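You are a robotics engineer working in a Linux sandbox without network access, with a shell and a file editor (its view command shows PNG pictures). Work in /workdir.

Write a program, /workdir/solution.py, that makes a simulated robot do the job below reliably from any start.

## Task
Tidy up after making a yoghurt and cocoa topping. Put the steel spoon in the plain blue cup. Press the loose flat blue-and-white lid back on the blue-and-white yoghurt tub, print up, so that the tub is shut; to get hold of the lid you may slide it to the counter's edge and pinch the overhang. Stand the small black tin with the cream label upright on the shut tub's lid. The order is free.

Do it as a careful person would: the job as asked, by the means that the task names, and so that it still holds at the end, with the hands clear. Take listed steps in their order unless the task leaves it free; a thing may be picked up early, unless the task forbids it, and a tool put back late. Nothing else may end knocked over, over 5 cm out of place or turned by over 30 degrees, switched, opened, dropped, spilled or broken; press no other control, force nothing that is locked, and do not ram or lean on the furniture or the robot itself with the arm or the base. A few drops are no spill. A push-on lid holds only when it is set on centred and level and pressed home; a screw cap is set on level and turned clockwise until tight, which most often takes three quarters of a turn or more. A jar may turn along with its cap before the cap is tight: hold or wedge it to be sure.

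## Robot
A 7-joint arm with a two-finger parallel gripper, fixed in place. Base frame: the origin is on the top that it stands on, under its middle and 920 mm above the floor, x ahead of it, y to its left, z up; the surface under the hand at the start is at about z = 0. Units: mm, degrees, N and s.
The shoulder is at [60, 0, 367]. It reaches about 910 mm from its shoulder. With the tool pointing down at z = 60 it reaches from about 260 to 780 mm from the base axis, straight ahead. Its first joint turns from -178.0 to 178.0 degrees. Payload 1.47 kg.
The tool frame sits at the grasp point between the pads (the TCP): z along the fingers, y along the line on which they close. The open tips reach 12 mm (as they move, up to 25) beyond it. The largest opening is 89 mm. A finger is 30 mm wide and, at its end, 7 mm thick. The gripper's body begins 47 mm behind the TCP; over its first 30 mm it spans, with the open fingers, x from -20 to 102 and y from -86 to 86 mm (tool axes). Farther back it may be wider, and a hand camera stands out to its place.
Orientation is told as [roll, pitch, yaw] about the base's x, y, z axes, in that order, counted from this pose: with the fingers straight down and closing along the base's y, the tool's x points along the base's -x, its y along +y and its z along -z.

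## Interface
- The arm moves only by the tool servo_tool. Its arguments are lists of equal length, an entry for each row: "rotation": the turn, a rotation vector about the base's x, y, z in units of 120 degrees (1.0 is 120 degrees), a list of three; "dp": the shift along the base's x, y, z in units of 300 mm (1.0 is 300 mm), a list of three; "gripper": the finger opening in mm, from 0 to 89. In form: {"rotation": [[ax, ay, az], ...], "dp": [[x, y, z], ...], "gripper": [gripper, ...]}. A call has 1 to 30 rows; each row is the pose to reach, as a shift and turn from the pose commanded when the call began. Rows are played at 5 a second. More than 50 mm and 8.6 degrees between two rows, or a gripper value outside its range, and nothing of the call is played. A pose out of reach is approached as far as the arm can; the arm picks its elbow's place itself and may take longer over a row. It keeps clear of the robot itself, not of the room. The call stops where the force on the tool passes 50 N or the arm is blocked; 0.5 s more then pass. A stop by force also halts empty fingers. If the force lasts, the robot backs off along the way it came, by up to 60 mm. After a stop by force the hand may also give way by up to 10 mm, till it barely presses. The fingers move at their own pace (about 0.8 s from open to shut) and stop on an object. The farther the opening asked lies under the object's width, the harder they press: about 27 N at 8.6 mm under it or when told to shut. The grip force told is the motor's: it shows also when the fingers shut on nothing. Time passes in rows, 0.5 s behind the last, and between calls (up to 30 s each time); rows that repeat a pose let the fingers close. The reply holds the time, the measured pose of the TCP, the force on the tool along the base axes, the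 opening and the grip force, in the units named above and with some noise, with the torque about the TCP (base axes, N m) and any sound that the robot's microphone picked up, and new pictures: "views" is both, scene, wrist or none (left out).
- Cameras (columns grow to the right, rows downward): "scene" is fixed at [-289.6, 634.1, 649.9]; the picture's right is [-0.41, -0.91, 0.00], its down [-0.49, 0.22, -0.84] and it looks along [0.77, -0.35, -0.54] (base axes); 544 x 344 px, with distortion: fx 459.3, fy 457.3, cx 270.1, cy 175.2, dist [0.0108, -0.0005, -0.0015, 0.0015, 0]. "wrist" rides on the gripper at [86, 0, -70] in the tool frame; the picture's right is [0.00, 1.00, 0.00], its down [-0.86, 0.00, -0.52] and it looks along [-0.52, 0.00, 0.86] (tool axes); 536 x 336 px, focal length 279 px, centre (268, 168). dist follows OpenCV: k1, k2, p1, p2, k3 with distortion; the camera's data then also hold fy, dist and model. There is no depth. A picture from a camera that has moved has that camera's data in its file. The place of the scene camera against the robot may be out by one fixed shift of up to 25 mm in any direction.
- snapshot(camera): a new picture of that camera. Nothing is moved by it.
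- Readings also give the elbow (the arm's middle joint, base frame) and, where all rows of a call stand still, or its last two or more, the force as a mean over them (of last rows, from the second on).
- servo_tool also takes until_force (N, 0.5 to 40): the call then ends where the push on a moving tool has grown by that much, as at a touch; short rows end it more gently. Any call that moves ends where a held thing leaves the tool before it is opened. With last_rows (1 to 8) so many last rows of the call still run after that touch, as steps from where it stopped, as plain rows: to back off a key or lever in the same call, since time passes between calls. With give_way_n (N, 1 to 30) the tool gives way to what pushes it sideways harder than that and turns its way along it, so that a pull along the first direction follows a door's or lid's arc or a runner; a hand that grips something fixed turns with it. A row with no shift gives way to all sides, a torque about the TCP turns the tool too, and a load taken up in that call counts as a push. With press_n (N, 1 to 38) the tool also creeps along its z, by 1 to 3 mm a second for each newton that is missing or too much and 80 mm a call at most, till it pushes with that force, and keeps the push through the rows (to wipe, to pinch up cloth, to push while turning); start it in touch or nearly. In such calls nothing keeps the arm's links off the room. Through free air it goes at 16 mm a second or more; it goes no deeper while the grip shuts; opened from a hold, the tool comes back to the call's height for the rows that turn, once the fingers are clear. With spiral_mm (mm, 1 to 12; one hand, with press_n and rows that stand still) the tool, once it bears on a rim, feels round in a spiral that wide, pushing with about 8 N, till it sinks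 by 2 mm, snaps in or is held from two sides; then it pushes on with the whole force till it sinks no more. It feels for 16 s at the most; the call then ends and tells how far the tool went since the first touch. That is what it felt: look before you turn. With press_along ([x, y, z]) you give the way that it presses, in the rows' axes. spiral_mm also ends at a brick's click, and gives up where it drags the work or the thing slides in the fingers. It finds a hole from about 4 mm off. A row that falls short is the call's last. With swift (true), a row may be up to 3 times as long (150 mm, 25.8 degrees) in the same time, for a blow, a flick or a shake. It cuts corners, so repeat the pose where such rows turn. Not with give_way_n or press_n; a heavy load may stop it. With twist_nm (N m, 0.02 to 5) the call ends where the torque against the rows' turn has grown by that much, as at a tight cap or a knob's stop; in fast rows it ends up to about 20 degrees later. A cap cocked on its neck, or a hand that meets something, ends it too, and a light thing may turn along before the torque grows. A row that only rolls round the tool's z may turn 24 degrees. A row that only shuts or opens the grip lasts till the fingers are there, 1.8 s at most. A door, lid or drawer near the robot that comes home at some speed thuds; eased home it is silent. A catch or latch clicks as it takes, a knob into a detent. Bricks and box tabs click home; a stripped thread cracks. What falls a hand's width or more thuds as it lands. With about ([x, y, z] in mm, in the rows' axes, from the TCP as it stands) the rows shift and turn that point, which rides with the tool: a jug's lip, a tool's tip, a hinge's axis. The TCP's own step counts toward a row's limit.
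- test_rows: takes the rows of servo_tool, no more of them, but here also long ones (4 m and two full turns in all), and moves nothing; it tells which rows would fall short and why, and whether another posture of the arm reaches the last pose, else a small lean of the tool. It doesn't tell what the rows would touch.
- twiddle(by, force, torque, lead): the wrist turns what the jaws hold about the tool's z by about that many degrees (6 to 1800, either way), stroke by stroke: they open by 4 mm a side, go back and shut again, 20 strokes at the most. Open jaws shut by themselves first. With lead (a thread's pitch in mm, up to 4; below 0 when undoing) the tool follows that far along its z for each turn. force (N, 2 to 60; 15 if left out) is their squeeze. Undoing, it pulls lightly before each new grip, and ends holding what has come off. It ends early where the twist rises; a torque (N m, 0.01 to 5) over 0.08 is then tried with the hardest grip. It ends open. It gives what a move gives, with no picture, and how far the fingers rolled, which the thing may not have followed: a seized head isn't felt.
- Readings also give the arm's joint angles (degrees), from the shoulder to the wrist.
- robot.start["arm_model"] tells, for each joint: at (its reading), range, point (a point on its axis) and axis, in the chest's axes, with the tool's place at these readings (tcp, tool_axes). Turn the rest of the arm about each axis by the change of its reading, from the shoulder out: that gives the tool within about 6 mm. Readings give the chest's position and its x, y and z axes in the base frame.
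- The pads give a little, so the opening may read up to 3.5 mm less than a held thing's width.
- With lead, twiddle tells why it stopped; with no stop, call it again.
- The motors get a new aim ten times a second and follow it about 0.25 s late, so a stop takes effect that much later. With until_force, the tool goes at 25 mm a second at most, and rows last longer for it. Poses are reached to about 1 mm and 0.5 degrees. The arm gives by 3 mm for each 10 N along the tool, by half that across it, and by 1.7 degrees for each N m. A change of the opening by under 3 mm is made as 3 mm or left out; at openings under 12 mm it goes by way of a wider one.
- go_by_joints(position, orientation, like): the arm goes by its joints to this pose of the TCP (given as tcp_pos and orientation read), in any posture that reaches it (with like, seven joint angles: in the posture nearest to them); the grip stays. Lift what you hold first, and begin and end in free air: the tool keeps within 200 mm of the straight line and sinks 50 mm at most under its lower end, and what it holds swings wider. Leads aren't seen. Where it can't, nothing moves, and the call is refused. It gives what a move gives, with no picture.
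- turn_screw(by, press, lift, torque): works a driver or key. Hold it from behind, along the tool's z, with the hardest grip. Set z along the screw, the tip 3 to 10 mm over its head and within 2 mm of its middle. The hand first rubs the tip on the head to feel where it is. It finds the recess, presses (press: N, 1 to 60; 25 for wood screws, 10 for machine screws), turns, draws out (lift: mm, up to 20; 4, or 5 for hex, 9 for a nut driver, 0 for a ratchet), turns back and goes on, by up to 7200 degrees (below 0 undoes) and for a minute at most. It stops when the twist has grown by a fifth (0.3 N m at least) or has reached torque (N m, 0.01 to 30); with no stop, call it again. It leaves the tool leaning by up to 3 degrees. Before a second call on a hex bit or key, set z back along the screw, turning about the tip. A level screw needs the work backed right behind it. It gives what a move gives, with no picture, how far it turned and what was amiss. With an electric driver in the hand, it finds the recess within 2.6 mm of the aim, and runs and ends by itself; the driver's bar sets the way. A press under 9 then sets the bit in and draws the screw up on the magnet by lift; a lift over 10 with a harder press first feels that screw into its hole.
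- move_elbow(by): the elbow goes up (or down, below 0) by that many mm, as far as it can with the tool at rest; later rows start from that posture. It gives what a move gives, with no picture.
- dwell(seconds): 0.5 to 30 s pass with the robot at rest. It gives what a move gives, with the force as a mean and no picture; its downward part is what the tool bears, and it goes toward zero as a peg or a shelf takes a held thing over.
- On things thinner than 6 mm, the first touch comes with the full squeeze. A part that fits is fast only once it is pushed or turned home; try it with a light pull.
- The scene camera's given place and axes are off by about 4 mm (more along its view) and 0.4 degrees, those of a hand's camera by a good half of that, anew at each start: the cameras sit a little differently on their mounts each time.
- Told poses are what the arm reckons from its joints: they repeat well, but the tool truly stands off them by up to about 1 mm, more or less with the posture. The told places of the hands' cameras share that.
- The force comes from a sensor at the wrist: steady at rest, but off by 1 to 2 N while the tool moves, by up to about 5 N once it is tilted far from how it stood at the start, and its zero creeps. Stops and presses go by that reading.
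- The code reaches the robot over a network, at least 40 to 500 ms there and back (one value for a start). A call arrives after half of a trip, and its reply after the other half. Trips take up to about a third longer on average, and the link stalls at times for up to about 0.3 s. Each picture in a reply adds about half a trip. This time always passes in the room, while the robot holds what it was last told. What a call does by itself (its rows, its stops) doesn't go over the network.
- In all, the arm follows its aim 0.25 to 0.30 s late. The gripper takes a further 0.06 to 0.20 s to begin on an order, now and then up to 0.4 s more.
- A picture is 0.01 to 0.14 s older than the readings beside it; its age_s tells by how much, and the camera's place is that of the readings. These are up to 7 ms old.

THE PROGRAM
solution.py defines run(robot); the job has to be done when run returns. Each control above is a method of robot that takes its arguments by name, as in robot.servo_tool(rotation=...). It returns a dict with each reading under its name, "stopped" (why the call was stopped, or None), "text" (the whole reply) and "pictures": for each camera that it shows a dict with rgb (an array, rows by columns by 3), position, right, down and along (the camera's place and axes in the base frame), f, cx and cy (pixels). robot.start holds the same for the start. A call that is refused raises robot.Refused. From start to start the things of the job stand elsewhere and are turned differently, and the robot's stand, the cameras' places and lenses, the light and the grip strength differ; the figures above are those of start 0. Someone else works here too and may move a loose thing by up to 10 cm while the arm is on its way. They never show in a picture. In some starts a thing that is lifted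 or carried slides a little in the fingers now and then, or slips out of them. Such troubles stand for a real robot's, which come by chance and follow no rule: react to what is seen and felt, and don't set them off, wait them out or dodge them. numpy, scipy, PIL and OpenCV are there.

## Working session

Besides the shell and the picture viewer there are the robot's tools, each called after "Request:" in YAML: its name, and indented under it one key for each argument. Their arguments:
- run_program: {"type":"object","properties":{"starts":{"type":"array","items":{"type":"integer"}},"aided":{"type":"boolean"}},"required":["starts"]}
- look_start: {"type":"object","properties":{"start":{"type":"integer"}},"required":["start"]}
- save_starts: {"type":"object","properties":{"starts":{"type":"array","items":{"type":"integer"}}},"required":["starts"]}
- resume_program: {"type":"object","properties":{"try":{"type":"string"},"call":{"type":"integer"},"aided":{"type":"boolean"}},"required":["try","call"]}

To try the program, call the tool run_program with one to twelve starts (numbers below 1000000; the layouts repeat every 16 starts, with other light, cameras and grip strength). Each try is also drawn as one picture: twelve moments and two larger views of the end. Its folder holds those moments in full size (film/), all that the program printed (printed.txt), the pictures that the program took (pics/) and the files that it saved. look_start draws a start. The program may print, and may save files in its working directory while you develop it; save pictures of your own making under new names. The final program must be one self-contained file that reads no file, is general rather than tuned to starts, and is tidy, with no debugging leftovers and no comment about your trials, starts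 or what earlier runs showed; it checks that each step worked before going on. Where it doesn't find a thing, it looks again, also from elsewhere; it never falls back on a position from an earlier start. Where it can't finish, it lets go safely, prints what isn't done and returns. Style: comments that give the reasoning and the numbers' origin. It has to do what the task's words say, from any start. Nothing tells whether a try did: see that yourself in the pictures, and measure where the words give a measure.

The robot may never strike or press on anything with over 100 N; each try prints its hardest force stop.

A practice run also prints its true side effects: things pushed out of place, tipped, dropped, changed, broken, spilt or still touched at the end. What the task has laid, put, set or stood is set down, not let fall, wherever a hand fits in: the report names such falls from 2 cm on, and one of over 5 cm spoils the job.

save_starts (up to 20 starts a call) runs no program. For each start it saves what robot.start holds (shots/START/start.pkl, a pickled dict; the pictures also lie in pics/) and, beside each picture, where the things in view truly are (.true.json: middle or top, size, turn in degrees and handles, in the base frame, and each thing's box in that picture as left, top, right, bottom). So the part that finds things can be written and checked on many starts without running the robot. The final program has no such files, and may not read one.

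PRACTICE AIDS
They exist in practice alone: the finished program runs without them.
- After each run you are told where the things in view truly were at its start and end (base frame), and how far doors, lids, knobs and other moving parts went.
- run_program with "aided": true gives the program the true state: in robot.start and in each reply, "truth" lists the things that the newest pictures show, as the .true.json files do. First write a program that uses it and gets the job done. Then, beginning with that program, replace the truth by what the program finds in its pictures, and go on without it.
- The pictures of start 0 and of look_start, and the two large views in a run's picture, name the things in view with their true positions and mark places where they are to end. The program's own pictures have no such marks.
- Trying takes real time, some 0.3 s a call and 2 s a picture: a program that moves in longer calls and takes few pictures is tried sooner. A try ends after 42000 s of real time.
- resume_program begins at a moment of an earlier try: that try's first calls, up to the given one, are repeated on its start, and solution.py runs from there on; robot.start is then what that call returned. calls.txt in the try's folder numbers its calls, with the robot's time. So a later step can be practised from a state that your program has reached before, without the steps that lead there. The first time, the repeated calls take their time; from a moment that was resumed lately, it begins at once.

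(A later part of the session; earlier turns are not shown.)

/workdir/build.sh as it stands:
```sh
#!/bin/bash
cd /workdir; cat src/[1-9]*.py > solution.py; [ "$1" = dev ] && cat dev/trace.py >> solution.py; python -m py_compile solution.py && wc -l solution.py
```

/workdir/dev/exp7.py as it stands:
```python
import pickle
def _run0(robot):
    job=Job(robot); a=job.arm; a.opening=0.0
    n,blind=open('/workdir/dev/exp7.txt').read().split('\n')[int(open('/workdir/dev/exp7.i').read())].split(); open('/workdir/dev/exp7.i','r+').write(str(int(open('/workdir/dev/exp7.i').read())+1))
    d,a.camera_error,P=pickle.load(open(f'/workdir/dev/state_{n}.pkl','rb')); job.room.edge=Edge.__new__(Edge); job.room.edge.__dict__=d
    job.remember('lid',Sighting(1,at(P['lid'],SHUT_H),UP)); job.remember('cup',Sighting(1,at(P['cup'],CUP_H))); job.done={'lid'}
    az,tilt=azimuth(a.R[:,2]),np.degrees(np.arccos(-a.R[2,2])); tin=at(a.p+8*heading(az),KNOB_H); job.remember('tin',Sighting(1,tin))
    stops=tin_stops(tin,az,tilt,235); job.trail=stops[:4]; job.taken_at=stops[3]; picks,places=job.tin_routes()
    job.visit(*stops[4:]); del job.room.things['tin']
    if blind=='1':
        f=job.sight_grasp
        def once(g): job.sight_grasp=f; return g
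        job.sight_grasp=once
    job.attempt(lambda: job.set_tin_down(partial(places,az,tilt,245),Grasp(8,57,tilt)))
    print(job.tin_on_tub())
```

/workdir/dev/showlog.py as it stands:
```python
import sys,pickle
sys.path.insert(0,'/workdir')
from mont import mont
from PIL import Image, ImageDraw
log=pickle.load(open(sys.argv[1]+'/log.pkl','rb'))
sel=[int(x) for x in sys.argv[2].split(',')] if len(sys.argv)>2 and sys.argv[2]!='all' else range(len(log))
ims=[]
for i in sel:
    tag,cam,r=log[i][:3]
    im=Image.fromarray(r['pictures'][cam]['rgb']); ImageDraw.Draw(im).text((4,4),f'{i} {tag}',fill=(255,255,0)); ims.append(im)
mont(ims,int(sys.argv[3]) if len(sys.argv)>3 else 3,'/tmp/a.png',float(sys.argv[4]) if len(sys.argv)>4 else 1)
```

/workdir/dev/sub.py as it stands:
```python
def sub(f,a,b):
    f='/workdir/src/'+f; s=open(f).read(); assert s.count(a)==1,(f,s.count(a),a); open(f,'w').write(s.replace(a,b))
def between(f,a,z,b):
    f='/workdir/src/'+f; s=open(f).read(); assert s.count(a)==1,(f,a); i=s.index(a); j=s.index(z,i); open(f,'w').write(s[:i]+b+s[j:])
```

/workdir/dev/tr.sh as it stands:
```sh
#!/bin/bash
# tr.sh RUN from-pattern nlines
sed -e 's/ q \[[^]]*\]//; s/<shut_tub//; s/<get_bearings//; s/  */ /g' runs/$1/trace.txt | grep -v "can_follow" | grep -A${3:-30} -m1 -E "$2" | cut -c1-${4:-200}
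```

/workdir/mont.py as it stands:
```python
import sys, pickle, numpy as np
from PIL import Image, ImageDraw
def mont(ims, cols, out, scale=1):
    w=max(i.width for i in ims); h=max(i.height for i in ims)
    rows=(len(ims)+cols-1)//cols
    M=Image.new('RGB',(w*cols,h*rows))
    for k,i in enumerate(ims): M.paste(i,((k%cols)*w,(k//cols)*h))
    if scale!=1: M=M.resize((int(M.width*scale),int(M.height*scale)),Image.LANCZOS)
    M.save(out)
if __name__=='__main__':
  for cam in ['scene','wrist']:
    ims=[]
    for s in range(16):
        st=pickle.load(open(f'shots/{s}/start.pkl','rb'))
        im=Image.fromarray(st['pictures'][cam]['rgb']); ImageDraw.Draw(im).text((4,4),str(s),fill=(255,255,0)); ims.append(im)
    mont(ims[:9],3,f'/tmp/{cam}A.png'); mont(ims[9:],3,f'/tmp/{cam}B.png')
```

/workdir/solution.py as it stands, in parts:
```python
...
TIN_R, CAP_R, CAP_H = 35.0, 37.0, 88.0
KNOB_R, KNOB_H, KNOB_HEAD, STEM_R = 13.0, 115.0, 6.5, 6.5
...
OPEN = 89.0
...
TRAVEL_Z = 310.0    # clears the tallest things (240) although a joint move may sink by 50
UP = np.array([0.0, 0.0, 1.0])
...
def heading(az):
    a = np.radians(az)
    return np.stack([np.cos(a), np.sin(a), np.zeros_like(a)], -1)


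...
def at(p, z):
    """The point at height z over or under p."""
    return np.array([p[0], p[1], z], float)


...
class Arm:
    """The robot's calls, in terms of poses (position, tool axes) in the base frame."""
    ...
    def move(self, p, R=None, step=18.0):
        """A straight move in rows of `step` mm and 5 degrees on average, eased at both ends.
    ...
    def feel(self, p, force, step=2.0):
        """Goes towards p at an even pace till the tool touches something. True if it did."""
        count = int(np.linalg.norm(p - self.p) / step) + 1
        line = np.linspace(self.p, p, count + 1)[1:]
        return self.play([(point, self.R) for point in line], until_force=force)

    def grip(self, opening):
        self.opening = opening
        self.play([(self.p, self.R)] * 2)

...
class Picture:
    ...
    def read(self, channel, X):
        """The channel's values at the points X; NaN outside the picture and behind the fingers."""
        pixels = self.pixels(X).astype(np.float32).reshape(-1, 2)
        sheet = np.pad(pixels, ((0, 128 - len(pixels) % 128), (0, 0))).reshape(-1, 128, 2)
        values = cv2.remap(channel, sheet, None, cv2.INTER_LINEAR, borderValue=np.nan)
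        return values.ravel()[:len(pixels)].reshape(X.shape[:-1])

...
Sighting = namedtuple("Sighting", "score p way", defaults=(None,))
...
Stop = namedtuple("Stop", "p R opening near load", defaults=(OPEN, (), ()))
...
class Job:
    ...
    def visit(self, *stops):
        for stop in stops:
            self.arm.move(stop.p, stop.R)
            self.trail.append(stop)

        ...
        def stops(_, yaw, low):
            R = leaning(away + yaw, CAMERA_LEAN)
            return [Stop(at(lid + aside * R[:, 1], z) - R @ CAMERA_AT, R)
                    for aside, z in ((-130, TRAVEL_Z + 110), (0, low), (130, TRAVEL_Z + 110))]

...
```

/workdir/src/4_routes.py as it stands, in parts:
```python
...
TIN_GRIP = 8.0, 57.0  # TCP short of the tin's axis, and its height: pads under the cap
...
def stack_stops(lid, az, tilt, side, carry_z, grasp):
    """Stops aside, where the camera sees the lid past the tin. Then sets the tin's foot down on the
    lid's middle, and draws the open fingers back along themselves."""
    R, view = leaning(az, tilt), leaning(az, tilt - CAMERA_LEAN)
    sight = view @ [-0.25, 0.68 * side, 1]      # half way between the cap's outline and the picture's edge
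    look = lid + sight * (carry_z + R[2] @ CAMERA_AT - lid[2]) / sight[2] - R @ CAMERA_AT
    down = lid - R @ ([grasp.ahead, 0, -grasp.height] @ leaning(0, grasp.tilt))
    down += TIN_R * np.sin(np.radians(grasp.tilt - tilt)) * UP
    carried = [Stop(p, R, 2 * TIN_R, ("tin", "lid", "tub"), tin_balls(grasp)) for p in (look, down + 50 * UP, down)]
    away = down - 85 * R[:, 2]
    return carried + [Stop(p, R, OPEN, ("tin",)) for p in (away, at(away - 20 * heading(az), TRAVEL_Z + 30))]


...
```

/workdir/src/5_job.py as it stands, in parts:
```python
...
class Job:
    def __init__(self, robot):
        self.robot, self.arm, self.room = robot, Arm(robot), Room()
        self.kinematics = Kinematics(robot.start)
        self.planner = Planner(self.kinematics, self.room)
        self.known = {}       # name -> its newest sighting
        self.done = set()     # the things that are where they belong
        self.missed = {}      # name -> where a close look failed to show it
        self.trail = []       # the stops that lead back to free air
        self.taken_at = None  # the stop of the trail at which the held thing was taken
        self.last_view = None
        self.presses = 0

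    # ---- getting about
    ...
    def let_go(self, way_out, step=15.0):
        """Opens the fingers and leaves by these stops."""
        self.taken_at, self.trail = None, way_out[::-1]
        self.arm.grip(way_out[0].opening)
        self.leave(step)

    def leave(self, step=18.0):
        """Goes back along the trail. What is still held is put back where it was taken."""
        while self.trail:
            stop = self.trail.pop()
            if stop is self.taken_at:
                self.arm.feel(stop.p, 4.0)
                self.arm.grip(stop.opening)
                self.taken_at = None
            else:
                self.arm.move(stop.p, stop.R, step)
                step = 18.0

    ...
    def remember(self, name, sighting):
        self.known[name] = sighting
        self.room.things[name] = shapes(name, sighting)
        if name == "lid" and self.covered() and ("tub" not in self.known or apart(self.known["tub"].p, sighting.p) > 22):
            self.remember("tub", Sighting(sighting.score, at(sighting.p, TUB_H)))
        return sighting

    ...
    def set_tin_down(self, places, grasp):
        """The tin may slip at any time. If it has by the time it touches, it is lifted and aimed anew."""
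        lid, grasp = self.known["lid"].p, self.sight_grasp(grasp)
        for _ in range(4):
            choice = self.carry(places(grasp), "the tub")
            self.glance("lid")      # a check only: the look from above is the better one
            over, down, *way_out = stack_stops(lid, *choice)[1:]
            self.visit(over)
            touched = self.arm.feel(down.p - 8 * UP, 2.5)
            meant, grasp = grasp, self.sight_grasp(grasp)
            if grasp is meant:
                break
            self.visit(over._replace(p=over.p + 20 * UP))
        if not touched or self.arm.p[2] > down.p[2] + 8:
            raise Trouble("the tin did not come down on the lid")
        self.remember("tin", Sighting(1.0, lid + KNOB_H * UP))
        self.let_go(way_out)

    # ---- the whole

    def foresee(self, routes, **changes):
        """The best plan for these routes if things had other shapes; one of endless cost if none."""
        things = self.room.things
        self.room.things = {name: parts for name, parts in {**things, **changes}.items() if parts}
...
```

```bash
cd /workdir; for r in 056_start57 057_start60 058_start62; do dev/tr.sh $r "." 60 260 | sed 's/<set_tin_down//; s/\[cocoa tin lid[^]]*\][^]]*\]//; s/stopped in row.*much//'; echo; done
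```

```text
 seen lid [738. 272. 113.] 1.00 err 
 seen tub [738. 272. 109.] 1.00 err 
 seen cup [ 690. -188. 85.] 1.00 err 
 seen tin [ 890.2 -105.3 115. ] 1.00 err 
1 move<visit t 345.7 [883.2, -100.0, 86.4] F [0.0, -0.2, 0.7] w 68.9 
2 move<visit t 348.6 [868.6, -89.3, 235.8] F [0.4, 0.0, 1.6] w 68.9 [cocoa tin [875 -96 221] tilt 0 yaw -44.0] 
3 sight_grasp PIC 0 [cocoa tin [875 -95 220] tilt 0 yaw -44.0] 
 grasp [ 8. 57. 65.9]
5 move<visit<carry t 356.7 [579.3, 187.1, 244.6] F [-0.1, -0.3, 1.5] w 68.9 [cocoa tin [586 181 230] tilt 0 yaw -50.0] 
6 glance PIC 1 
 seen lid [738.1 274.3 113. ] 1.00 err [0.1 2.3]
7 move<visit t 360.6 [732.4, 277.3, 220.0] F [0.1, 0.1, 1.5] w 68.9 [cocoa tin [739 271 205] tilt 0 yaw -50.0] 
8 feel t 367.2 [732.4, 277.2, 170.4] F [-0.1, 0.3, 3.2] w 68.9  [cocoa tin [739 271 156] tilt 0 yaw -50.0] 
9 sight_grasp PIC 2 
 grasp [ 8. 57. 65.9]
 seen tin [738. 272. 228.] 1.00 err [-1. 1.]
10 grip<let_go t 370.4 [731.4, 277.3, 170.5] F [-0.4, -0.1, 2.5] w 88.8 [cocoa tin [738 271 155] tilt 0 yaw -49.0] 
11 move<leave<let_go t 372.5 [674.2, 328.5, 204.2] F [-0.1, -0.1, 2.3] w 88.8 
12 move<leave<let_go t 375.0 [658.6, 342.5, 340.9] F [-0.1, 0.1, 2.5] w 88.8 
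13 jump<view<find<tin_on_tub t 378.5 [702.9, 257.8, 373.9] F [0.1, 0.4, 1.0] w 88.8 
14 view<find<tin_on_tub PIC 3 
 seen tin [738.3 272.4 228. ] 1.00 err [0.3 1.4]
cpu 5.568548072

 seen lid [ 190. -195. 113.] 1.00 err 
 seen tub [ 190. -195. 109.] 1.00 err 
 seen cup [ 499. -252. 85.] 1.00 err 
 seen tin [482.4 -3.7 115. ] 1.00 err 
1 move<visit t 381.3 [480.7, -10.8, 87.3] F [-0.4, 0.2, -0.3] w 69.9 
2 move<visit t 384.0 [479.3, -32.5, 234.7] F [-0.5, -0.1, -0.8] w 69.7 
4 move<visit<carry t 390.1 [244.5, -356.7, 244.8] F [0.5, -0.2, -0.8] w 69.7 
5 glance PIC 0 
 seen lid [ 191.3 -195.1 113. ] 1.00 err [ 1.3 -0.1]
6 move<visit t 394.0 [183.8, -198.6, 220.3] F [0.6, -0.5, -0.8] w 69.7 
7 feel t 400.5 [183.7, -200.2, 171.2] F [0.1, -0.2, 0.6] w 69.7  
8 sight_grasp PIC 1 
 grasp [ 8. 57. 59.6]
 seen tin [ 190. -195. 228.] 1.00 err 
9 grip<let_go t 404.3 [183.7, -200.2, 171.2] F [0.4, -0.1, 0.4] w 88.9 
10 move<leave<let_go t 406.7 [122.4, -240.1, 212.9] F [0.3, -0.3, 0.3] w 88.9 
11 move<leave<let_go t 409.2 [106.4, -252.4, 339.8] F [0.3, -0.3, 0.1] w 88.9 
12 jump<view<find<tin_on_tub t 411.1 [159.3, -216.1, 374.1] F [0.0, 0.0, 0.0] w 88.9 
13 view<find<tin_on_tub PIC 2 
 seen spoon [ 360.1 -363.6 6. ] 0.80 err [ 6.3 -2.6]
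 seen tin [ 191.8 -195.6 228. ] 1.00 err 
cpu 5.070337784

 seen lid [837. 261. 113.] 1.00 err 
 seen tub [837. 261. 109.] 1.00 err 
 seen cup [776. 46. 85.] 1.00 err 
 seen tin [ 727.2 -163.6 115. ] 1.00 err 
1 move<visit t 309.5 [723.0, -157.4, 87.0] F [0.6, 0.1, -1.3] w 66.9 
2 move<visit t 312.1 [713.3, -138.7, 235.0] F [0.5, 0.3, -1.3] w 66.9 [cocoa tin [ 717 -146 221] tilt 0 yaw -25.0] 
3 sight_grasp PIC 0 [cocoa tin [ 717 -146 222] tilt 0 yaw -25.0]
 grasp [ 8. 57. 66.1]
5 move<visit<carry t 317.7 [712.6, 130.3, 244.9] F [0.9, 0.0, -1.1] w 66.9 [cocoa tin [720 127 231] tilt 0 yaw 12.0] 
6 glance PIC 1 
 seen lid [837.5 261.5 113. ] 1.00 err [0.5 0.5]
7 move<visit t 321.4 [829.9, 264.5, 219.5] F [0.8, 0.1, -0.9] w 66.9 [cocoa tin [837 261 206] tilt 0 yaw 11.0] 
8 feel t 327.9 [830.0, 264.1, 169.1] F [1.4, 0.3, 0.4] w 66.9  [cocoa tin [837 261 155] tilt 0 yaw 11.0] 
9 sight_grasp PIC 2 
 grasp [ 8. 57. 66.1]
 seen tin [837. 261. 228.] 1.00 err [0. 0.]
10 grip<let_go t 331.2 [830.0, 264.0, 169.1] F [1.1, 0.2, 0.1] w 88.8 
11 move<leave<let_go t 333.1 [757.5, 294.9, 204.2] F [1.0, 0.1, 0.1] w 88.8 
12 move<leave<let_go t 335.5 [740.4, 302.7, 340.0] F [1.0, 0.2, -0.3] w 88.8 
13 jump<view<find<tin_on_tub t 338.8 [802.0, 249.6, 374.5] F [0.5, -0.1, 0.2] w 88.8 
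14 view<find<tin_on_tub PIC 3 
 seen tin [837.5 259.9 228. ] 1.00 err [ 0.5 -1.1]
cpu 6.061643287
```

```bash
cd /workdir; python - <<'E'
s=open('dev/exp7.py').read()
s=s.replace("    job.visit(*stops[4:]);","""    p0=a.p.copy(); robot.snapshot(camera='wrist')
    for i,z in enumerate([87,100,110,120,130,140,150,170,200,235]):
        a.move(at(p0,z))
        if i%3==0: robot.snapshot(camera='wrist')
    job.trail.append(stops[4]); job.visit(stops[5]);""")
open('dev/exp7.py','w').write(s)
E
echo 0 > dev/exp7.i; ./build.sh dev; cat dev/exp7.py >> solution.py; dev/tr.sh 051_start60 "take<stand_tin" 6 260;  dev/tr.sh 051_start57 "take<stand_tin" 6 260
```

```text
1688 solution.py
152 grip<take<stand_tin t 379.7 [481.1, -11.4, 57.1] F [-0.1, -0.3, 0.6] w 69.9 [cocoa tin [482 -2 43] tilt 0 yaw 102.0] [cocoa tin lid [482 -2 100] tilt 0 yaw 102.0]
153 move<visit<stand_tin t 381.0 [481.1, -10.0, 86.8] F [0.0, -0.1, -0.8] w 69.9 [cocoa tin [482 0 72] tilt 1 yaw 102.0] [cocoa tin lid [482 -1 130] tilt 1 yaw 102.0]
154 move<visit<stand_tin t 383.8 [478.2, -31.0, 235.1] F [0.0, -0.1, -1.1] w 69.2 [cocoa tin [476 -38 209] tilt 22 yaw 108.0] [cocoa tin lid [479 -16 263] tilt 22 yaw 108.0]
156 move<visit<carry<stand_tin t 389.8 [135.8, -233.4, 234.9] F [0.5, -0.2, -0.7] w 69.2 [cocoa tin [ 129 -238 209] tilt 23 yaw 61.0] [cocoa tin lid [ 147 -225 262] tilt 23 yaw 61.0]
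157 move<visit<stand_tin t 391.5 [185.5, -199.9, 215.4] F [0.3, -0.6, -0.7] w 69.2 [cocoa tin [ 178 -204 189] tilt 23 yaw 61.0] [cocoa tin lid [ 197 -191 243] tilt 23 yaw 61.0]
158 feel<stand_tin t 395.3 [185.6, -200.6, 191.7] F [-0.1, -0.8, 0.8] w 69.2 stopped in row 14: the force on the tool changed by as much [cocoa tin [ 179 -204 166] tilt 23 yaw 61.0] [cocoa tin lid [ 197 -192 219] tilt 23 yaw 61.0]
 seen tin [ 191.9 -195.3 228. ] 1.00 err [12.9 8.7]
147 grip<take<stand_tin t 344.3 [883.9, -100.5, 57.1] F [0.2, -0.2, 2.5] w 68.9 
148 move<visit<stand_tin t 345.8 [883.5, -99.8, 86.2] F [0.1, 0.4, 1.7] w 68.9 [cocoa tin [ 890 -106 72] tilt 0 yaw -44.0] [cocoa tin lid [ 890 -106 130] tilt 0 yaw -44.0]
149 move<visit<stand_tin t 348.5 [869.3, -88.9, 235.6] F [-0.1, 0.1, 1.6] w 68.4 [cocoa tin [863 -86 209] tilt 23 yaw -43.0] [cocoa tin lid [881 -99 262] tilt 23 yaw -43.0]
151 move<visit<carry<stand_tin t 355.0 [687.0, 318.6, 234.4] F [-0.2, 0.4, 1.3] w 67.9 [cocoa tin [682 322 208] tilt 22 yaw -49.0] [cocoa tin lid [698 307 261] tilt 22 yaw -49.0]
152 move<visit<stand_tin t 356.7 [732.8, 278.5, 214.7] F [-0.6, 0.0, 1.3] w 67.9 [cocoa tin [728 282 188] tilt 22 yaw -49.0] [cocoa tin lid [744 267 241] tilt 23 yaw -49.0]
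153 feel<stand_tin t 360.3 [732.8, 278.8, 192.4] F [-0.4, 0.3, 1.9] w 67.9 stopped in row 13: the force on the tool changed by as much [cocoa tin [728 282 166] tilt 22 yaw -49.0] [cocoa tin lid [744 267 219] tilt 22 yaw -49.0]
 seen tin [738.6 273.3 228. ] 1.00 err [10.6 -8.7]
```

Request:
resume_program:
  try: "051_start57"
  call: 147
  aided: true

```text
start 57: the program crashed; ended at 500 s after 76 calls; force stops 0; side effects: cocoa tin tipped; cocoa tin/cap on the floor; cocoa tin/cap was dropped, not set down; picture: runs/059_start57/film.png
truly, at the start (base frame, mm): cupping spoon middle [513.0, -1.0, 7.0], turned 3.0 degrees; bean cup middle [690.0, -188.0, 43.0], turned -3.0 degrees; dairy tub middle [738.0, 272.0, 55.0], turned 55.0 degrees; cocoa tin middle [890.0, -107.0, 43.0], turned -44.0 degrees; lid middle [635.0, 168.0, 5.0], turned -135.0 degrees; kettle lid middle [529.0, -342.0, 215.0], turned to -0.0 degrees (shut 0.0, open 82.0); kettle middle [516.0, -367.0, 114.0], turned -115.0 degrees; kettle switch middle [419.0, -348.0, 38.0], turned to -0.0 degrees (shut 0.0, open 14.0); kettle base middle [530.0, -339.0, 12.0], turned -115.0 degrees; coffee box middle [769.0, -291.0, 85.0], turned -143.0 degrees
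truly, at the end (base frame, mm): cupping spoon middle [691.0, -220.0, 73.0], turned 85.0 degrees; bean cup middle [690.0, -188.0, 43.0], turned -3.0 degrees; cocoa tin middle [17.0, 605.0, -884.0], turned 133.0 degrees; lid middle [738.0, 271.0, 108.0], turned -117.0 degrees
truly, parts that move: kettle lid turns from 0 (shut) to 82 (open) degrees: -0 at the start, -0 to -0 on the way, -0 at the end; kettle switch turns from 0 (shut) to 14 (open) degrees: -0 at the start, -0 to -0 on the way, -0 at the end
Traceback (most recent call last):
  File "solution.py", line 1686, in run
    _run0(spy)
    ~~~~~^^^^^
  File "solution.py", line 1707, in _run0
    print(job.tin_on_tub())
          ~~~~~~~~~~~~~~^^
  File "solution.py", line 1508, in tin_on_tub
    tin, lid = self.find("tin").p, self.known["lid"].p
               ~~~~~~~~~^^^^^^^
  File "solution.py", line 1296, in find
    raise Trouble(f"the {name} is nowhere to be seen")
<run_path>.Trouble: the tin is nowhere to be seen
```

Request:
resume_program:
  try: "051_start60"
  call: 152
  aided: true

```text
start 60: the program ran to its end; ended at 424 s after 27 calls; force stops 0; side effects: none; picture: runs/060_start60/film.png
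truly, at the start (base frame, mm): cupping spoon middle [351.0, -428.0, 7.0], turned 90.0 degrees; bean cup middle [499.0, -252.0, 43.0], turned -80.0 degrees; dairy tub middle [190.0, -195.0, 55.0], turned 121.0 degrees; cocoa tin middle [480.0, -2.0, 43.0], turned 103.0 degrees; lid middle [236.0, -334.0, 5.0], turned -45.0 degrees; cocoa tin lid middle [480.0, -2.0, 100.0], turned 103.0 degrees; coffee box middle [695.0, -200.0, 85.0], turned -53.0 degrees; recipe block middle [368.0, 127.0, 95.0], turned -45.0 degrees; kettle lid middle [746.0, -441.0, 215.0], turned to -0.0 degrees (shut 0.0, open 82.0)
truly, at the end (base frame, mm): cupping spoon middle [355.0, -428.0, 7.0], turned 91.0 degrees; bean cup middle [499.0, -252.0, 43.0], turned -80.0 degrees; cocoa tin lid middle [189.0, -195.0, 213.0], turned 65.0 degrees
truly, parts that move: kettle lid turns from 0 (shut) to 82 (open) degrees: -0 at the start, -0 to -0 on the way, -0 at the end
True
```

```bash
cd /workdir; for r in 059_start57 060_start60; do dev/tr.sh $r "^1 " 60 230 | sed 's/<set_tin_down//; s/stopped in row.*much//'; echo; done
```

```text
1 PIC 0 
2 move t 346.3 [883.9, -100.4, 85.8] F [-0.1, 0.1, 1.1] w 68.9 [cocoa tin [ 890 -107 71] tilt 0 yaw -44.0] [cocoa tin lid [ 890 -107 129] tilt 0 yaw -44.0]
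3 PIC 1 [cocoa tin [ 890 -107 72] tilt 0 yaw -44.0] [cocoa tin lid [ 890 -107 130] tilt 0 yaw -44.0]
4 move t 348.2 [883.0, -100.9, 100.0] F [-0.2, 0.1, 2.0] w 68.4 [cocoa tin [877 -99 74] tilt 21 yaw -44.0] [cocoa tin lid [ 894 -111 127] tilt 21 yaw -44.0]
5 move t 349.4 [884.6, -99.9, 110.3] F [-0.1, -0.2, 1.4] w 68.4 [cocoa tin [879 -98 84] tilt 21 yaw -44.0] [cocoa tin lid [ 896 -110 137] tilt 21 yaw -44.0]
6 move t 350.6 [883.4, -100.7, 120.0] F [-0.1, 0.2, 1.6] w 68.4 [cocoa tin [878 -98 93] tilt 21 yaw -44.0] [cocoa tin lid [ 895 -111 147] tilt 21 yaw -44.0]
7 PIC 2 [cocoa tin [878 -98 94] tilt 21 yaw -44.0] [cocoa tin lid [ 895 -110 147] tilt 21 yaw -44.0]
8 move t 352.6 [884.1, -101.0, 129.7] F [-0.3, 0.2, 1.6] w 67.2 [cocoa tin [878 -98 103] tilt 21 yaw -40.0] [cocoa tin lid [ 895 -111 157] tilt 21 yaw -40.0]
9 move t 353.8 [884.0, -100.8, 140.5] F [-0.1, 0.0, 1.3] w 67.2 [cocoa tin [878 -98 114] tilt 21 yaw -40.0] [cocoa tin lid [ 895 -111 168] tilt 21 yaw -40.0]
10 move t 355.1 [883.5, -100.8, 150.1] F [0.2, 0.2, 1.8] w 67.2 [cocoa tin [878 -98 123] tilt 21 yaw -40.0] [cocoa tin lid [ 895 -111 177] tilt 21 yaw -40.0]
11 PIC 3 [cocoa tin [878 -98 124] tilt 21 yaw -40.0] [cocoa tin lid [ 895 -111 178] tilt 21 yaw -40.0]
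12 move t 357.1 [883.5, -99.9, 169.5] F [0.3, 0.0, 1.3] w 67.2 [cocoa tin [878 -98 143] tilt 21 yaw -40.0] [cocoa tin lid [ 895 -110 197] tilt 21 yaw -40.0]
13 move t 358.5 [884.2, -100.5, 199.9] F [-0.2, 0.1, 1.5] w 67.2 [cocoa tin [878 -98 173] tilt 21 yaw -40.0] [cocoa tin lid [ 895 -110 227] tilt 21 yaw -40.0]
14 move t 359.9 [883.6, -100.9, 236.8] F [-0.3, -0.2, 1.4] w 67.2 [cocoa tin [878 -99 210] tilt 21 yaw -40.0] [cocoa tin lid [ 895 -111 264] tilt 21 yaw -40.0]
15 PIC 4 [cocoa tin [878 -99 209] tilt 21 yaw -40.0] [cocoa tin lid [ 895 -111 263] tilt 21 yaw -40.0]
16 move<visit t 361.8 [867.3, -88.8, 233.8] F [-0.2, 0.2, 1.6] w 67.2 [cocoa tin [862 -86 207] tilt 21 yaw -40.0] [cocoa tin lid [879 -99 261] tilt 21 yaw -40.0]
17 sight_grasp PIC 5 
 grasp [ 4.8 73.4 90.3]
19 move<visit<carry t 371.8 [493.9, 218.1, 245.4] F [0.0, -0.1, 1.9] w 67.2 [cocoa tin [498 214 218] tilt 3 yaw -45.0] [cocoa tin lid [495 216 276] tilt 3 yaw -45.0]
20 glance PIC 6 [cocoa tin lid [496 216 276] tilt 3 yaw -45.0]
 seen lid [738.4 274.7 113. ] 1.00 err [0.4 2.7]
21 move<visit t 376.4 [734.5, 274.7, 236.2] F [-0.1, -0.1, 2.0] w 67.2 [cocoa tin [738 270 209] tilt 3 yaw -45.0] [cocoa tin lid [736 272 267] tilt 3 yaw -45.0]
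22 feel t 383.1 [735.1, 274.7, 184.2] F [0.1, -0.2, 3.1] w 67.2  [cocoa tin [739 270 157] tilt 3 yaw -45.0] [cocoa tin lid [737 272 215] tilt 3 yaw -45.0]
23 sight_grasp PIC 7 
 grasp [ 4.8 73.4 90.3]
 seen tin [738. 272. 228.] 1.00 err [-1. 2.]
24 grip<let_go t 388.4 [735.0, 274.6, 184.0] F [-0.3, 0.1, 2.4] w 88.3 [cocoa tin [738 284 156] tilt 1 yaw -45.0] [cocoa tin lid [738 284 214] tilt 1 yaw -45.0]
25 move<leave<let_go t 390.5 [669.8, 331.9, 186.9] F [-0.3, 0.2, 2.7] w 88.3 [dairy tub [738 271 55] tilt 0 yaw 55.0] [cocoa tin [679 333 139] tilt 34 yaw -53.0] [lid [738 271 108] tilt 0 yaw -117.0] [cocoa tin lid [6
26 move<leave<let_go t 393.2 [656.6, 344.0, 339.7] F [0.0, 0.0, 2.8] w 88.3 {'heard': 'thud, thud, thud, thud'} [cocoa tin [-108 720 -855] tilt 93 yaw 170.0]
27 jump<view<find<tin_on_tub t 396.9 [703.2, 257.9, 374.2] F [0.2, 0.4, 0.8] w 88.3 [cocoa tin [ 17 605 -884] tilt 89 yaw 133.0]
28 view<find<tin_on_tub PIC 8 [cocoa tin [ 16 606 -884] tilt 89 yaw 133.0]
29 jump<view<survey<find<tin_on_tub t 401.3 [827.3, 341.1, 389.2] F [0.5, 0.4, 0.8] w 88.3 [cocoa tin [ 17 605 -884] tilt 89 yaw 133.0]
30 view<survey<find<tin_on_tub PIC 9 
31 jump<view<survey<find<tin_on_tub t 404.3 [880.3, 107.8, 389.3] F [0.5, 0.0, 1.7] w 88.3 
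32 view<survey<find<tin_on_tub PIC 10 
33 jump<view<survey<find<tin_on_tub t 406.7 [858.5, -5.9, 391.8] F [0.0, -0.1, 1.9] w 88.3 
34 view<survey<find<tin_on_tub PIC 11 
35 jump<view<survey<find<tin_on_tub t 408.9 [774.4, -141.6, 396.4] F [0.0, -0.6, 1.3] w 88.3 
36 view<survey<find<tin_on_tub PIC 12 
37 jump<view<survey<find<tin_on_tub t 411.4 [636.8, -274.2, 395.7] F [-0.3, 0.2, 1.5] w 88.3 
38 view<survey<find<tin_on_tub PIC 13 
39 jump<view<survey<find<tin_on_tub t 414.9 [418.9, -197.5, 395.8] F [-0.2, 0.2, 1.6] w 88.3 
40 view<survey<find<tin_on_tub PIC 14 
41 jump<view<survey<find<tin_on_tub t 418.1 [540.6, 10.1, 395.3] F [0.1, 0.1, 1.1] w 88.3 
42 view<survey<find<tin_on_tub PIC 15 
43 jump<view<survey<find<tin_on_tub t 421.0 [739.6, 199.2, 395.6] F [0.1, 0.0, 1.1] w 88.3 
44 view<survey<find<tin_on_tub PIC 16 
 seen cup [ 691.8 -188.2 85. ] 0.67 err [ 1.8 -0.2]
45 jump<view<survey<find<tin_on_tub t 440.5 [803.2, 328.1, 392.7] F [0.7, 0.3, 1.5] w 88.3 
46 view<survey<find<tin_on_tub PIC 17 
47 jump<view<survey<find<tin_on_tub t 442.9 [841.3, 125.8, 389.8] F [0.4, 0.1, 1.4] w 88.3 
48 view<survey<find<tin_on_tub PIC 18 
49 jump<view<survey<find<tin_on_tub t 446.1 [840.2, 36.9, 397.0] F [0.5, 0.3, 1.4] w 88.3 
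50 view<survey<find<tin_on_tub PIC 19 
51 jump<view<survey<find<tin_on_tub t 449.6 [727.6, -70.6, 395.4] F [-0.1, 0.0, 1.3] w 88.3 
52 view<survey<find<tin_on_tub PIC 20 
53 jump<view<survey<find<tin_on_tub t 451.9 [616.0, -177.3, 395.4] F [-0.5, -0.5, 1.6] w 88.3 
54 view<survey<find<tin_on_tub PIC 21 
55 jump<view<survey<find<tin_on_tub t 454.5 [440.7, -116.2, 395.6] F [-0.2, 0.0, 1.4] w 88.3 
56 view<survey<find<tin_on_tub PIC 22 
57 jump<view<survey<find<tin_on_tub t 456.9 [541.0, 51.1, 395.5] F [0.6, 0.3, 1.1] w 88.3 

1 PIC 0 
2 move t 381.9 [481.8, -10.9, 87.2] F [0.1, 0.0, -0.7] w 69.9 [cocoa tin lid [482 -1 130] tilt 0 yaw 102.0]
3 PIC 1 [cocoa tin lid [482 -2 130] tilt 0 yaw 102.0]
4 move t 383.7 [480.7, -11.1, 99.5] F [-0.3, -0.1, -1.0] w 69.9 [cocoa tin lid [481 -2 143] tilt 0 yaw 102.0]
5 move t 384.9 [480.8, -11.9, 110.3] F [0.0, 0.0, -0.8] w 69.9 [cocoa tin lid [482 -3 153] tilt 0 yaw 102.0]
6 move t 386.0 [481.7, -11.2, 119.7] F [-0.1, 0.1, -0.8] w 69.9 [cocoa tin lid [483 -2 163] tilt 0 yaw 102.0]
7 PIC 2 
8 move t 387.8 [481.0, -12.2, 130.0] F [0.0, -0.2, -0.8] w 69.9 [cocoa tin lid [482 -3 173] tilt 0 yaw 102.0]
9 move t 388.9 [481.7, -11.3, 140.1] F [-0.2, 0.1, -0.8] w 69.9 [cocoa tin lid [482 -2 183] tilt 0 yaw 102.0]
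10 move t 390.1 [481.5, -12.1, 150.4] F [-0.2, 0.0, -0.8] w 69.9 [cocoa tin lid [482 -3 193] tilt 0 yaw 102.0]
11 PIC 3 
12 move t 392.0 [481.3, -11.7, 169.3] F [-0.1, -0.1, -1.0] w 69.9 [cocoa tin lid [482 -3 212] tilt 0 yaw 102.0]
13 move t 393.4 [481.4, -11.8, 200.0] F [-0.1, 0.2, -0.9] w 69.9 [cocoa tin lid [482 -3 243] tilt 0 yaw 102.0]
14 move t 394.8 [481.2, -11.0, 235.2] F [-0.5, -0.2, -0.7] w 69.9 [cocoa tin lid [482 -2 278] tilt 0 yaw 102.0]
15 PIC 4 
16 move<visit t 396.7 [478.3, -31.8, 235.4] F [-0.1, 0.4, -0.5] w 69.9 [cocoa tin lid [479 -22 278] tilt 0 yaw 102.0]
18 move<visit<carry t 402.7 [244.9, -356.6, 244.8] F [0.4, 0.0, -0.8] w 68.4 [cocoa tin lid [ 251 -351 286] tilt 0 yaw 64.0]
19 glance PIC 5 
 seen lid [ 191.5 -195.4 113. ] 1.00 err [ 1.5 -0.4]
20 move<visit t 406.9 [183.6, -199.4, 219.8] F [0.4, -0.5, -0.8] w 68.4 [cocoa tin lid [ 190 -195 262] tilt 0 yaw 64.0]
21 feel t 413.2 [183.7, -200.1, 171.5] F [0.4, -0.3, 0.5] w 68.4  [cocoa tin lid [ 190 -195 213] tilt 0 yaw 65.0]
22 sight_grasp PIC 6 
 grasp [ 8. 57. 59.6]
 seen tin [ 190. -195. 228.] 1.00 err 
23 grip<let_go t 416.8 [183.7, -200.1, 171.5] F [0.3, 0.0, 0.2] w 88.9 [cocoa tin lid [ 189 -195 213] tilt 0 yaw 65.0]
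24 move<leave<let_go t 419.0 [122.5, -240.5, 213.1] F [0.1, 0.0, 0.0] w 88.4 
25 move<leave<let_go t 421.5 [105.9, -252.1, 339.7] F [0.2, -0.3, 0.2] w 88.9 
26 jump<view<find<tin_on_tub t 423.4 [158.2, -216.1, 373.3] F [0.5, -0.3, 0.2] w 88.9 
27 view<find<tin_on_tub PIC 7 
 seen spoon [ 359.9 -363.4 6. ] 0.82 err [ 6.1 -2.4]
 seen tin [ 191.7 -195.2 228. ] 1.00 err 
cpu 5.261618049
```

```bash
cd /workdir; ls runs/059_start57 runs/059_start57/film; python dev/showlog.py runs/059_start57 0,2,4,7 2 1.4
```

```text
runs/059_start57:
calls.txt
film
film.png
log.pkl
pics
printed.txt
solution.py
trace.txt

runs/059_start57/film:
00_342s.png
01_360s.png
02_360s.png
03_383s.png
04_383s.png
05_404s.png
06_404s.png
07_440s.png
08_440s.png
09_480s.png
10_480s.png
11_500s.png
```

View /tmp/a.png

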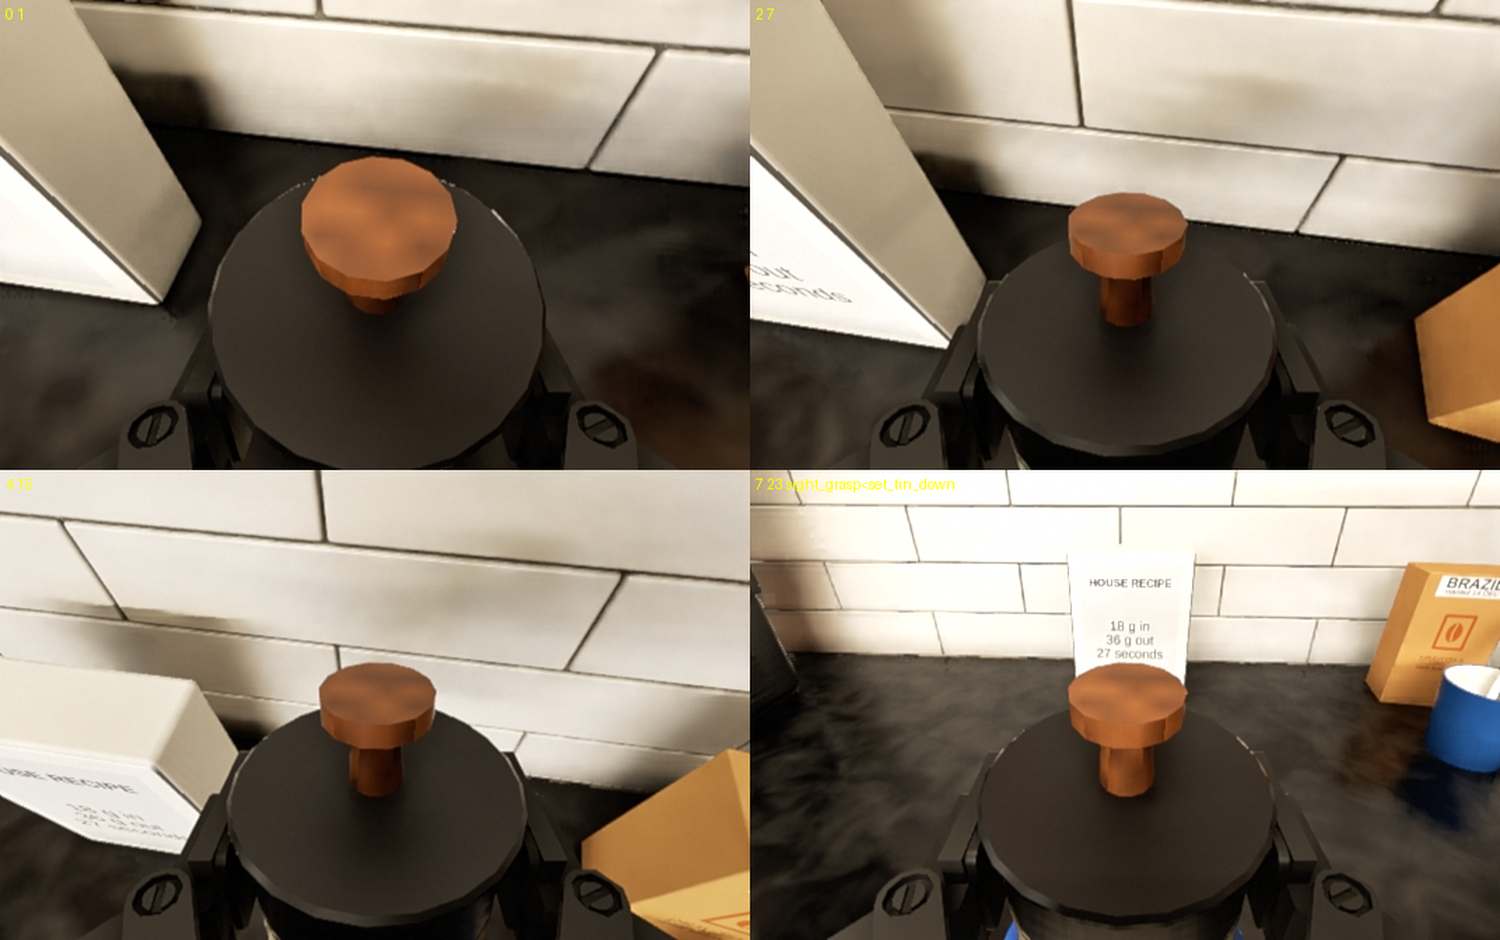

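```bash
cd /workdir; python - <<'E'
exec(open('dev/sub.py').read())
sub('4_routes.py','''    away = down - 85 * R[:, 2]
    return carried + [Stop(p, R, OPEN, ("tin",)) for p in (away, at(away - 20 * heading(az), TRAVEL_Z + 30))]
''','''    free = at(down, lid[2] + TIN_GRIP[1])
    away = free - 85 * R[:, 2]
    return carried + [Stop(p, R, OPEN, ("tin",)) for p in (free, away, at(away - 20 * heading(az), TRAVEL_Z + 30))]
''')
sub('5_job.py','''            over, down, *way_out = stack_stops(lid, *choice)[1:]''','''            over, down, free, *way_out = stack_stops(lid, *choice)[1:]''')
sub('5_job.py','''        self.remember("tin", Sighting(1.0, lid + KNOB_H * UP))
        self.let_go(way_out)
''','''        self.remember("tin", Sighting(1.0, lid + KNOB_H * UP))
        # A tin that has slipped hangs on the fingers by its cap, and would follow one of them as they
        # open. So they first part only a little, and sink clear of the cap.
        self.taken_at, self.trail = None, way_out[::-1]
        self.arm.grip(2 * CAP_R + 1)
        self.arm.feel(free.p, 8.0)
        self.let_go(way_out)
''')
sub('5_job.py','''                self.arm.grip(stop.opening)
                self.taken_at = None
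''','''                self.taken_at = None
                self.arm.grip(stop.opening)
                self.arm.feel(stop.p, 4.0)      # if it had slipped, it may still hang on a finger
''')
E
cat > dev/exp8.py <<'E'
def _run0(robot):
    a=Arm(robot); a.opening=0.0
    a.grip(75); a.feel(at(a.p,170),8.0); a.grip(OPEN); robot.snapshot(camera='wrist'); a.move(a.p-85*a.R[:,2],step=15); a.move(a.p+100*UP)
E
./build.sh dev; cat dev/exp8.py >> solution.py; grep -n "" runs/059_start57/calls.txt | sed -n '1,3p;168,174p' | cut -c1-160
```

```text
1695 solution.py
1:1 0.2 s snapshot
2:2 0.9 s snapshot
3:3 6.1 s go_by_joints
168:168 376.4 s servo_tool
169:169 383.1 s servo_tool
170:170 383.5 s snapshot
171:171 388.4 s servo_tool
172:172 390.5 s servo_tool
173:173 393.2 s servo_tool
174:174 396.9 s go_by_joints
```

Request:
resume_program:
  try: "059_start57"
  call: 170
  aided: true

```text
start 57: the program ran to its end; ended at 394 s after 6 calls; force stops 0; side effects: cocoa tin tipped; cocoa tin was dropped, not set down; picture: runs/061_start57/film.png
truly, at the start (base frame, mm): cupping spoon middle [513.0, -1.0, 7.0], turned 3.0 degrees; bean cup middle [690.0, -188.0, 43.0], turned -3.0 degrees; dairy tub middle [738.0, 272.0, 55.0], turned 55.0 degrees; cocoa tin middle [890.0, -107.0, 43.0], turned -44.0 degrees; lid middle [635.0, 168.0, 5.0], turned -135.0 degrees; kettle lid middle [529.0, -342.0, 215.0], turned to -0.0 degrees (shut 0.0, open 82.0); kettle middle [516.0, -367.0, 114.0], turned -115.0 degrees; kettle switch middle [419.0, -348.0, 38.0], turned to -0.0 degrees (shut 0.0, open 14.0); kettle base middle [530.0, -339.0, 12.0], turned -115.0 degrees; coffee box middle [769.0, -291.0, 85.0], turned -143.0 degrees
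truly, at the end (base frame, mm): cupping spoon middle [691.0, -220.0, 73.0], turned 85.0 degrees; bean cup middle [690.0, -188.0, 43.0], turned -3.0 degrees; dairy tub middle [738.0, 272.0, 55.0], turned 55.0 degrees; cocoa tin middle [961.0, 29.0, 36.0], turned 42.0 degrees; lid middle [738.0, 272.0, 108.0], turned -117.0 degrees; cocoa tin lid middle [922.0, 71.0, 37.0], turned 42.0 degrees
truly, parts that move: kettle lid turns from 0 (shut) to 82 (open) degrees: -0 at the start, -0 to -0 on the way, -0 at the end; kettle switch turns from 0 (shut) to 14 (open) degrees: -0 at the start, -0 to -0 on the way, -0 at the end
```

```bash
cd /workdir; dev/tr.sh 061_start57 "^1 " 60 260 | sed 's/<set_tin_down//; s/stopped in row.*much//'
```

```text
1 grip t 385.4 [734.7, 274.8, 178.8] F [-0.2, 0.2, 2.7] w 75.1 {'heard': 'thud'} 
2 feel t 387.3 [734.6, 274.6, 169.7] F [-0.3, -0.1, 2.9] w 75.1 [cocoa tin [961 29 36] tilt 89 yaw 42.0] [cocoa tin lid [922 71 37] tilt 89 yaw 42.0] [recipe block [1050 -17 95] tilt 0 yaw -132.0]
3 grip t 389.0 [734.7, 274.6, 169.6] F [-0.2, 0.2, 3.0] w 88.8 
4 PIC 0 
5 move t 391.8 [670.5, 330.9, 170.2] F [0.1, 0.1, 2.8] w 88.8 
6 move t 393.9 [670.1, 330.5, 270.6] F [-0.2, -0.2, 3.0] w 88.8 
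cpu 0.534044974
```

```bash
cd /workdir; python - <<'E'
from PIL import Image
import glob,sys
sys.path.insert(0,'.')
from mont import mont
a=sorted(glob.glob('runs/061_start57/film/*.png')); b=sorted(glob.glob('runs/059_start57/film/*.png')); print(a)
mont([Image.open(f).convert('RGB') for f in (a[0],a[1],b[3],b[4])],2,'/tmp/a.png',1.0)
E
```

```text
['runs/061_start57/film/00_342s.png', 'runs/061_start57/film/01_342s.png', 'runs/061_start57/film/02_360s.png', 'runs/061_start57/film/03_360s.png', 'runs/061_start57/film/04_360s.png', 'runs/061_start57/film/05_360s.png', 'runs/061_start57/film/06_383s.png', 'runs/061_start57/film/07_383s.png', 'runs/061_start57/film/08_383s.png', 'runs/061_start57/film/09_383s.png', 'runs/061_start57/film/10_394s.png', 'runs/061_start57/film/11_394s.png']
```

View /tmp/a.png

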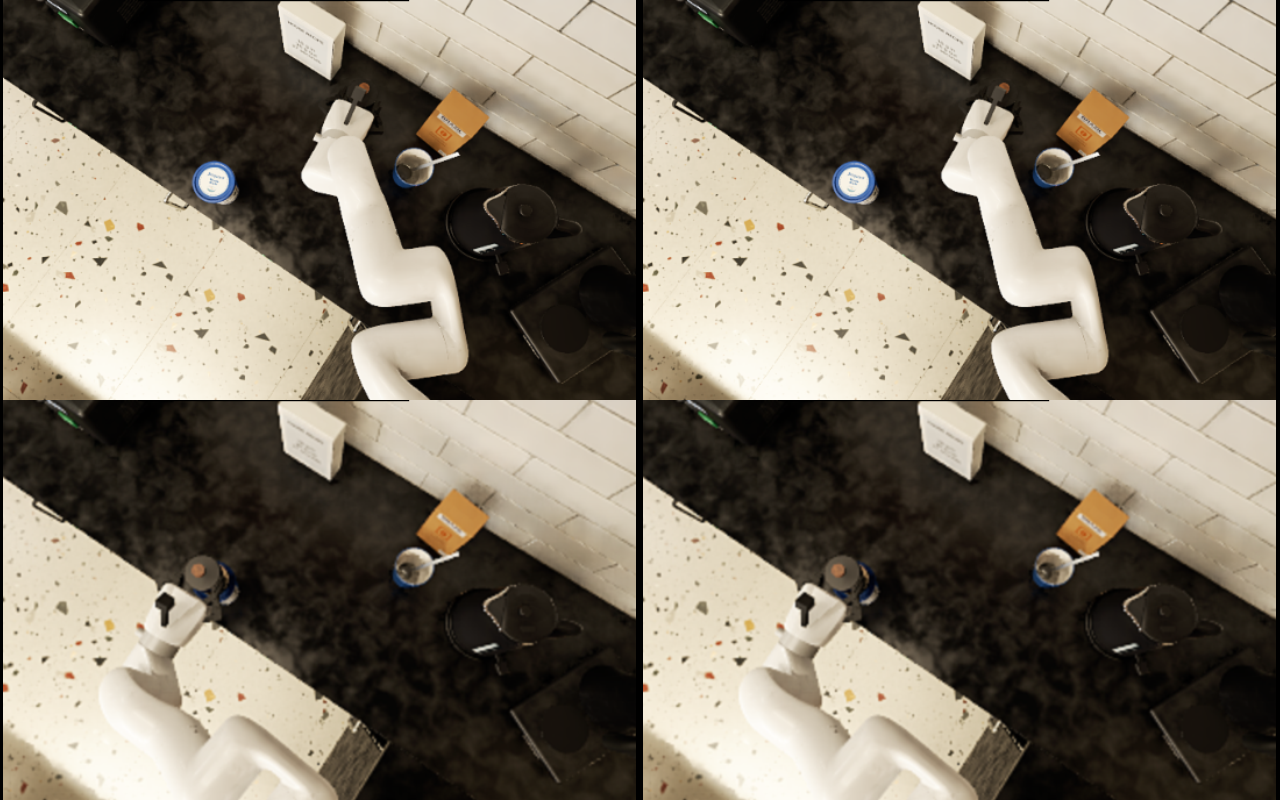

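```bash
cd /workdir; python - <<'E'
from PIL import Image
import glob,sys
sys.path.insert(0,'.')
from mont import mont
a=sorted(glob.glob('runs/061_start57/film/*.png')); b=sorted(glob.glob('runs/059_start57/film/*.png'))
mont([Image.open(f).convert('RGB').crop((110,120,310,280)) for f in (a[7],b[3])],2,'/tmp/a.png',3.0)
E
```

```text
(no output)
```

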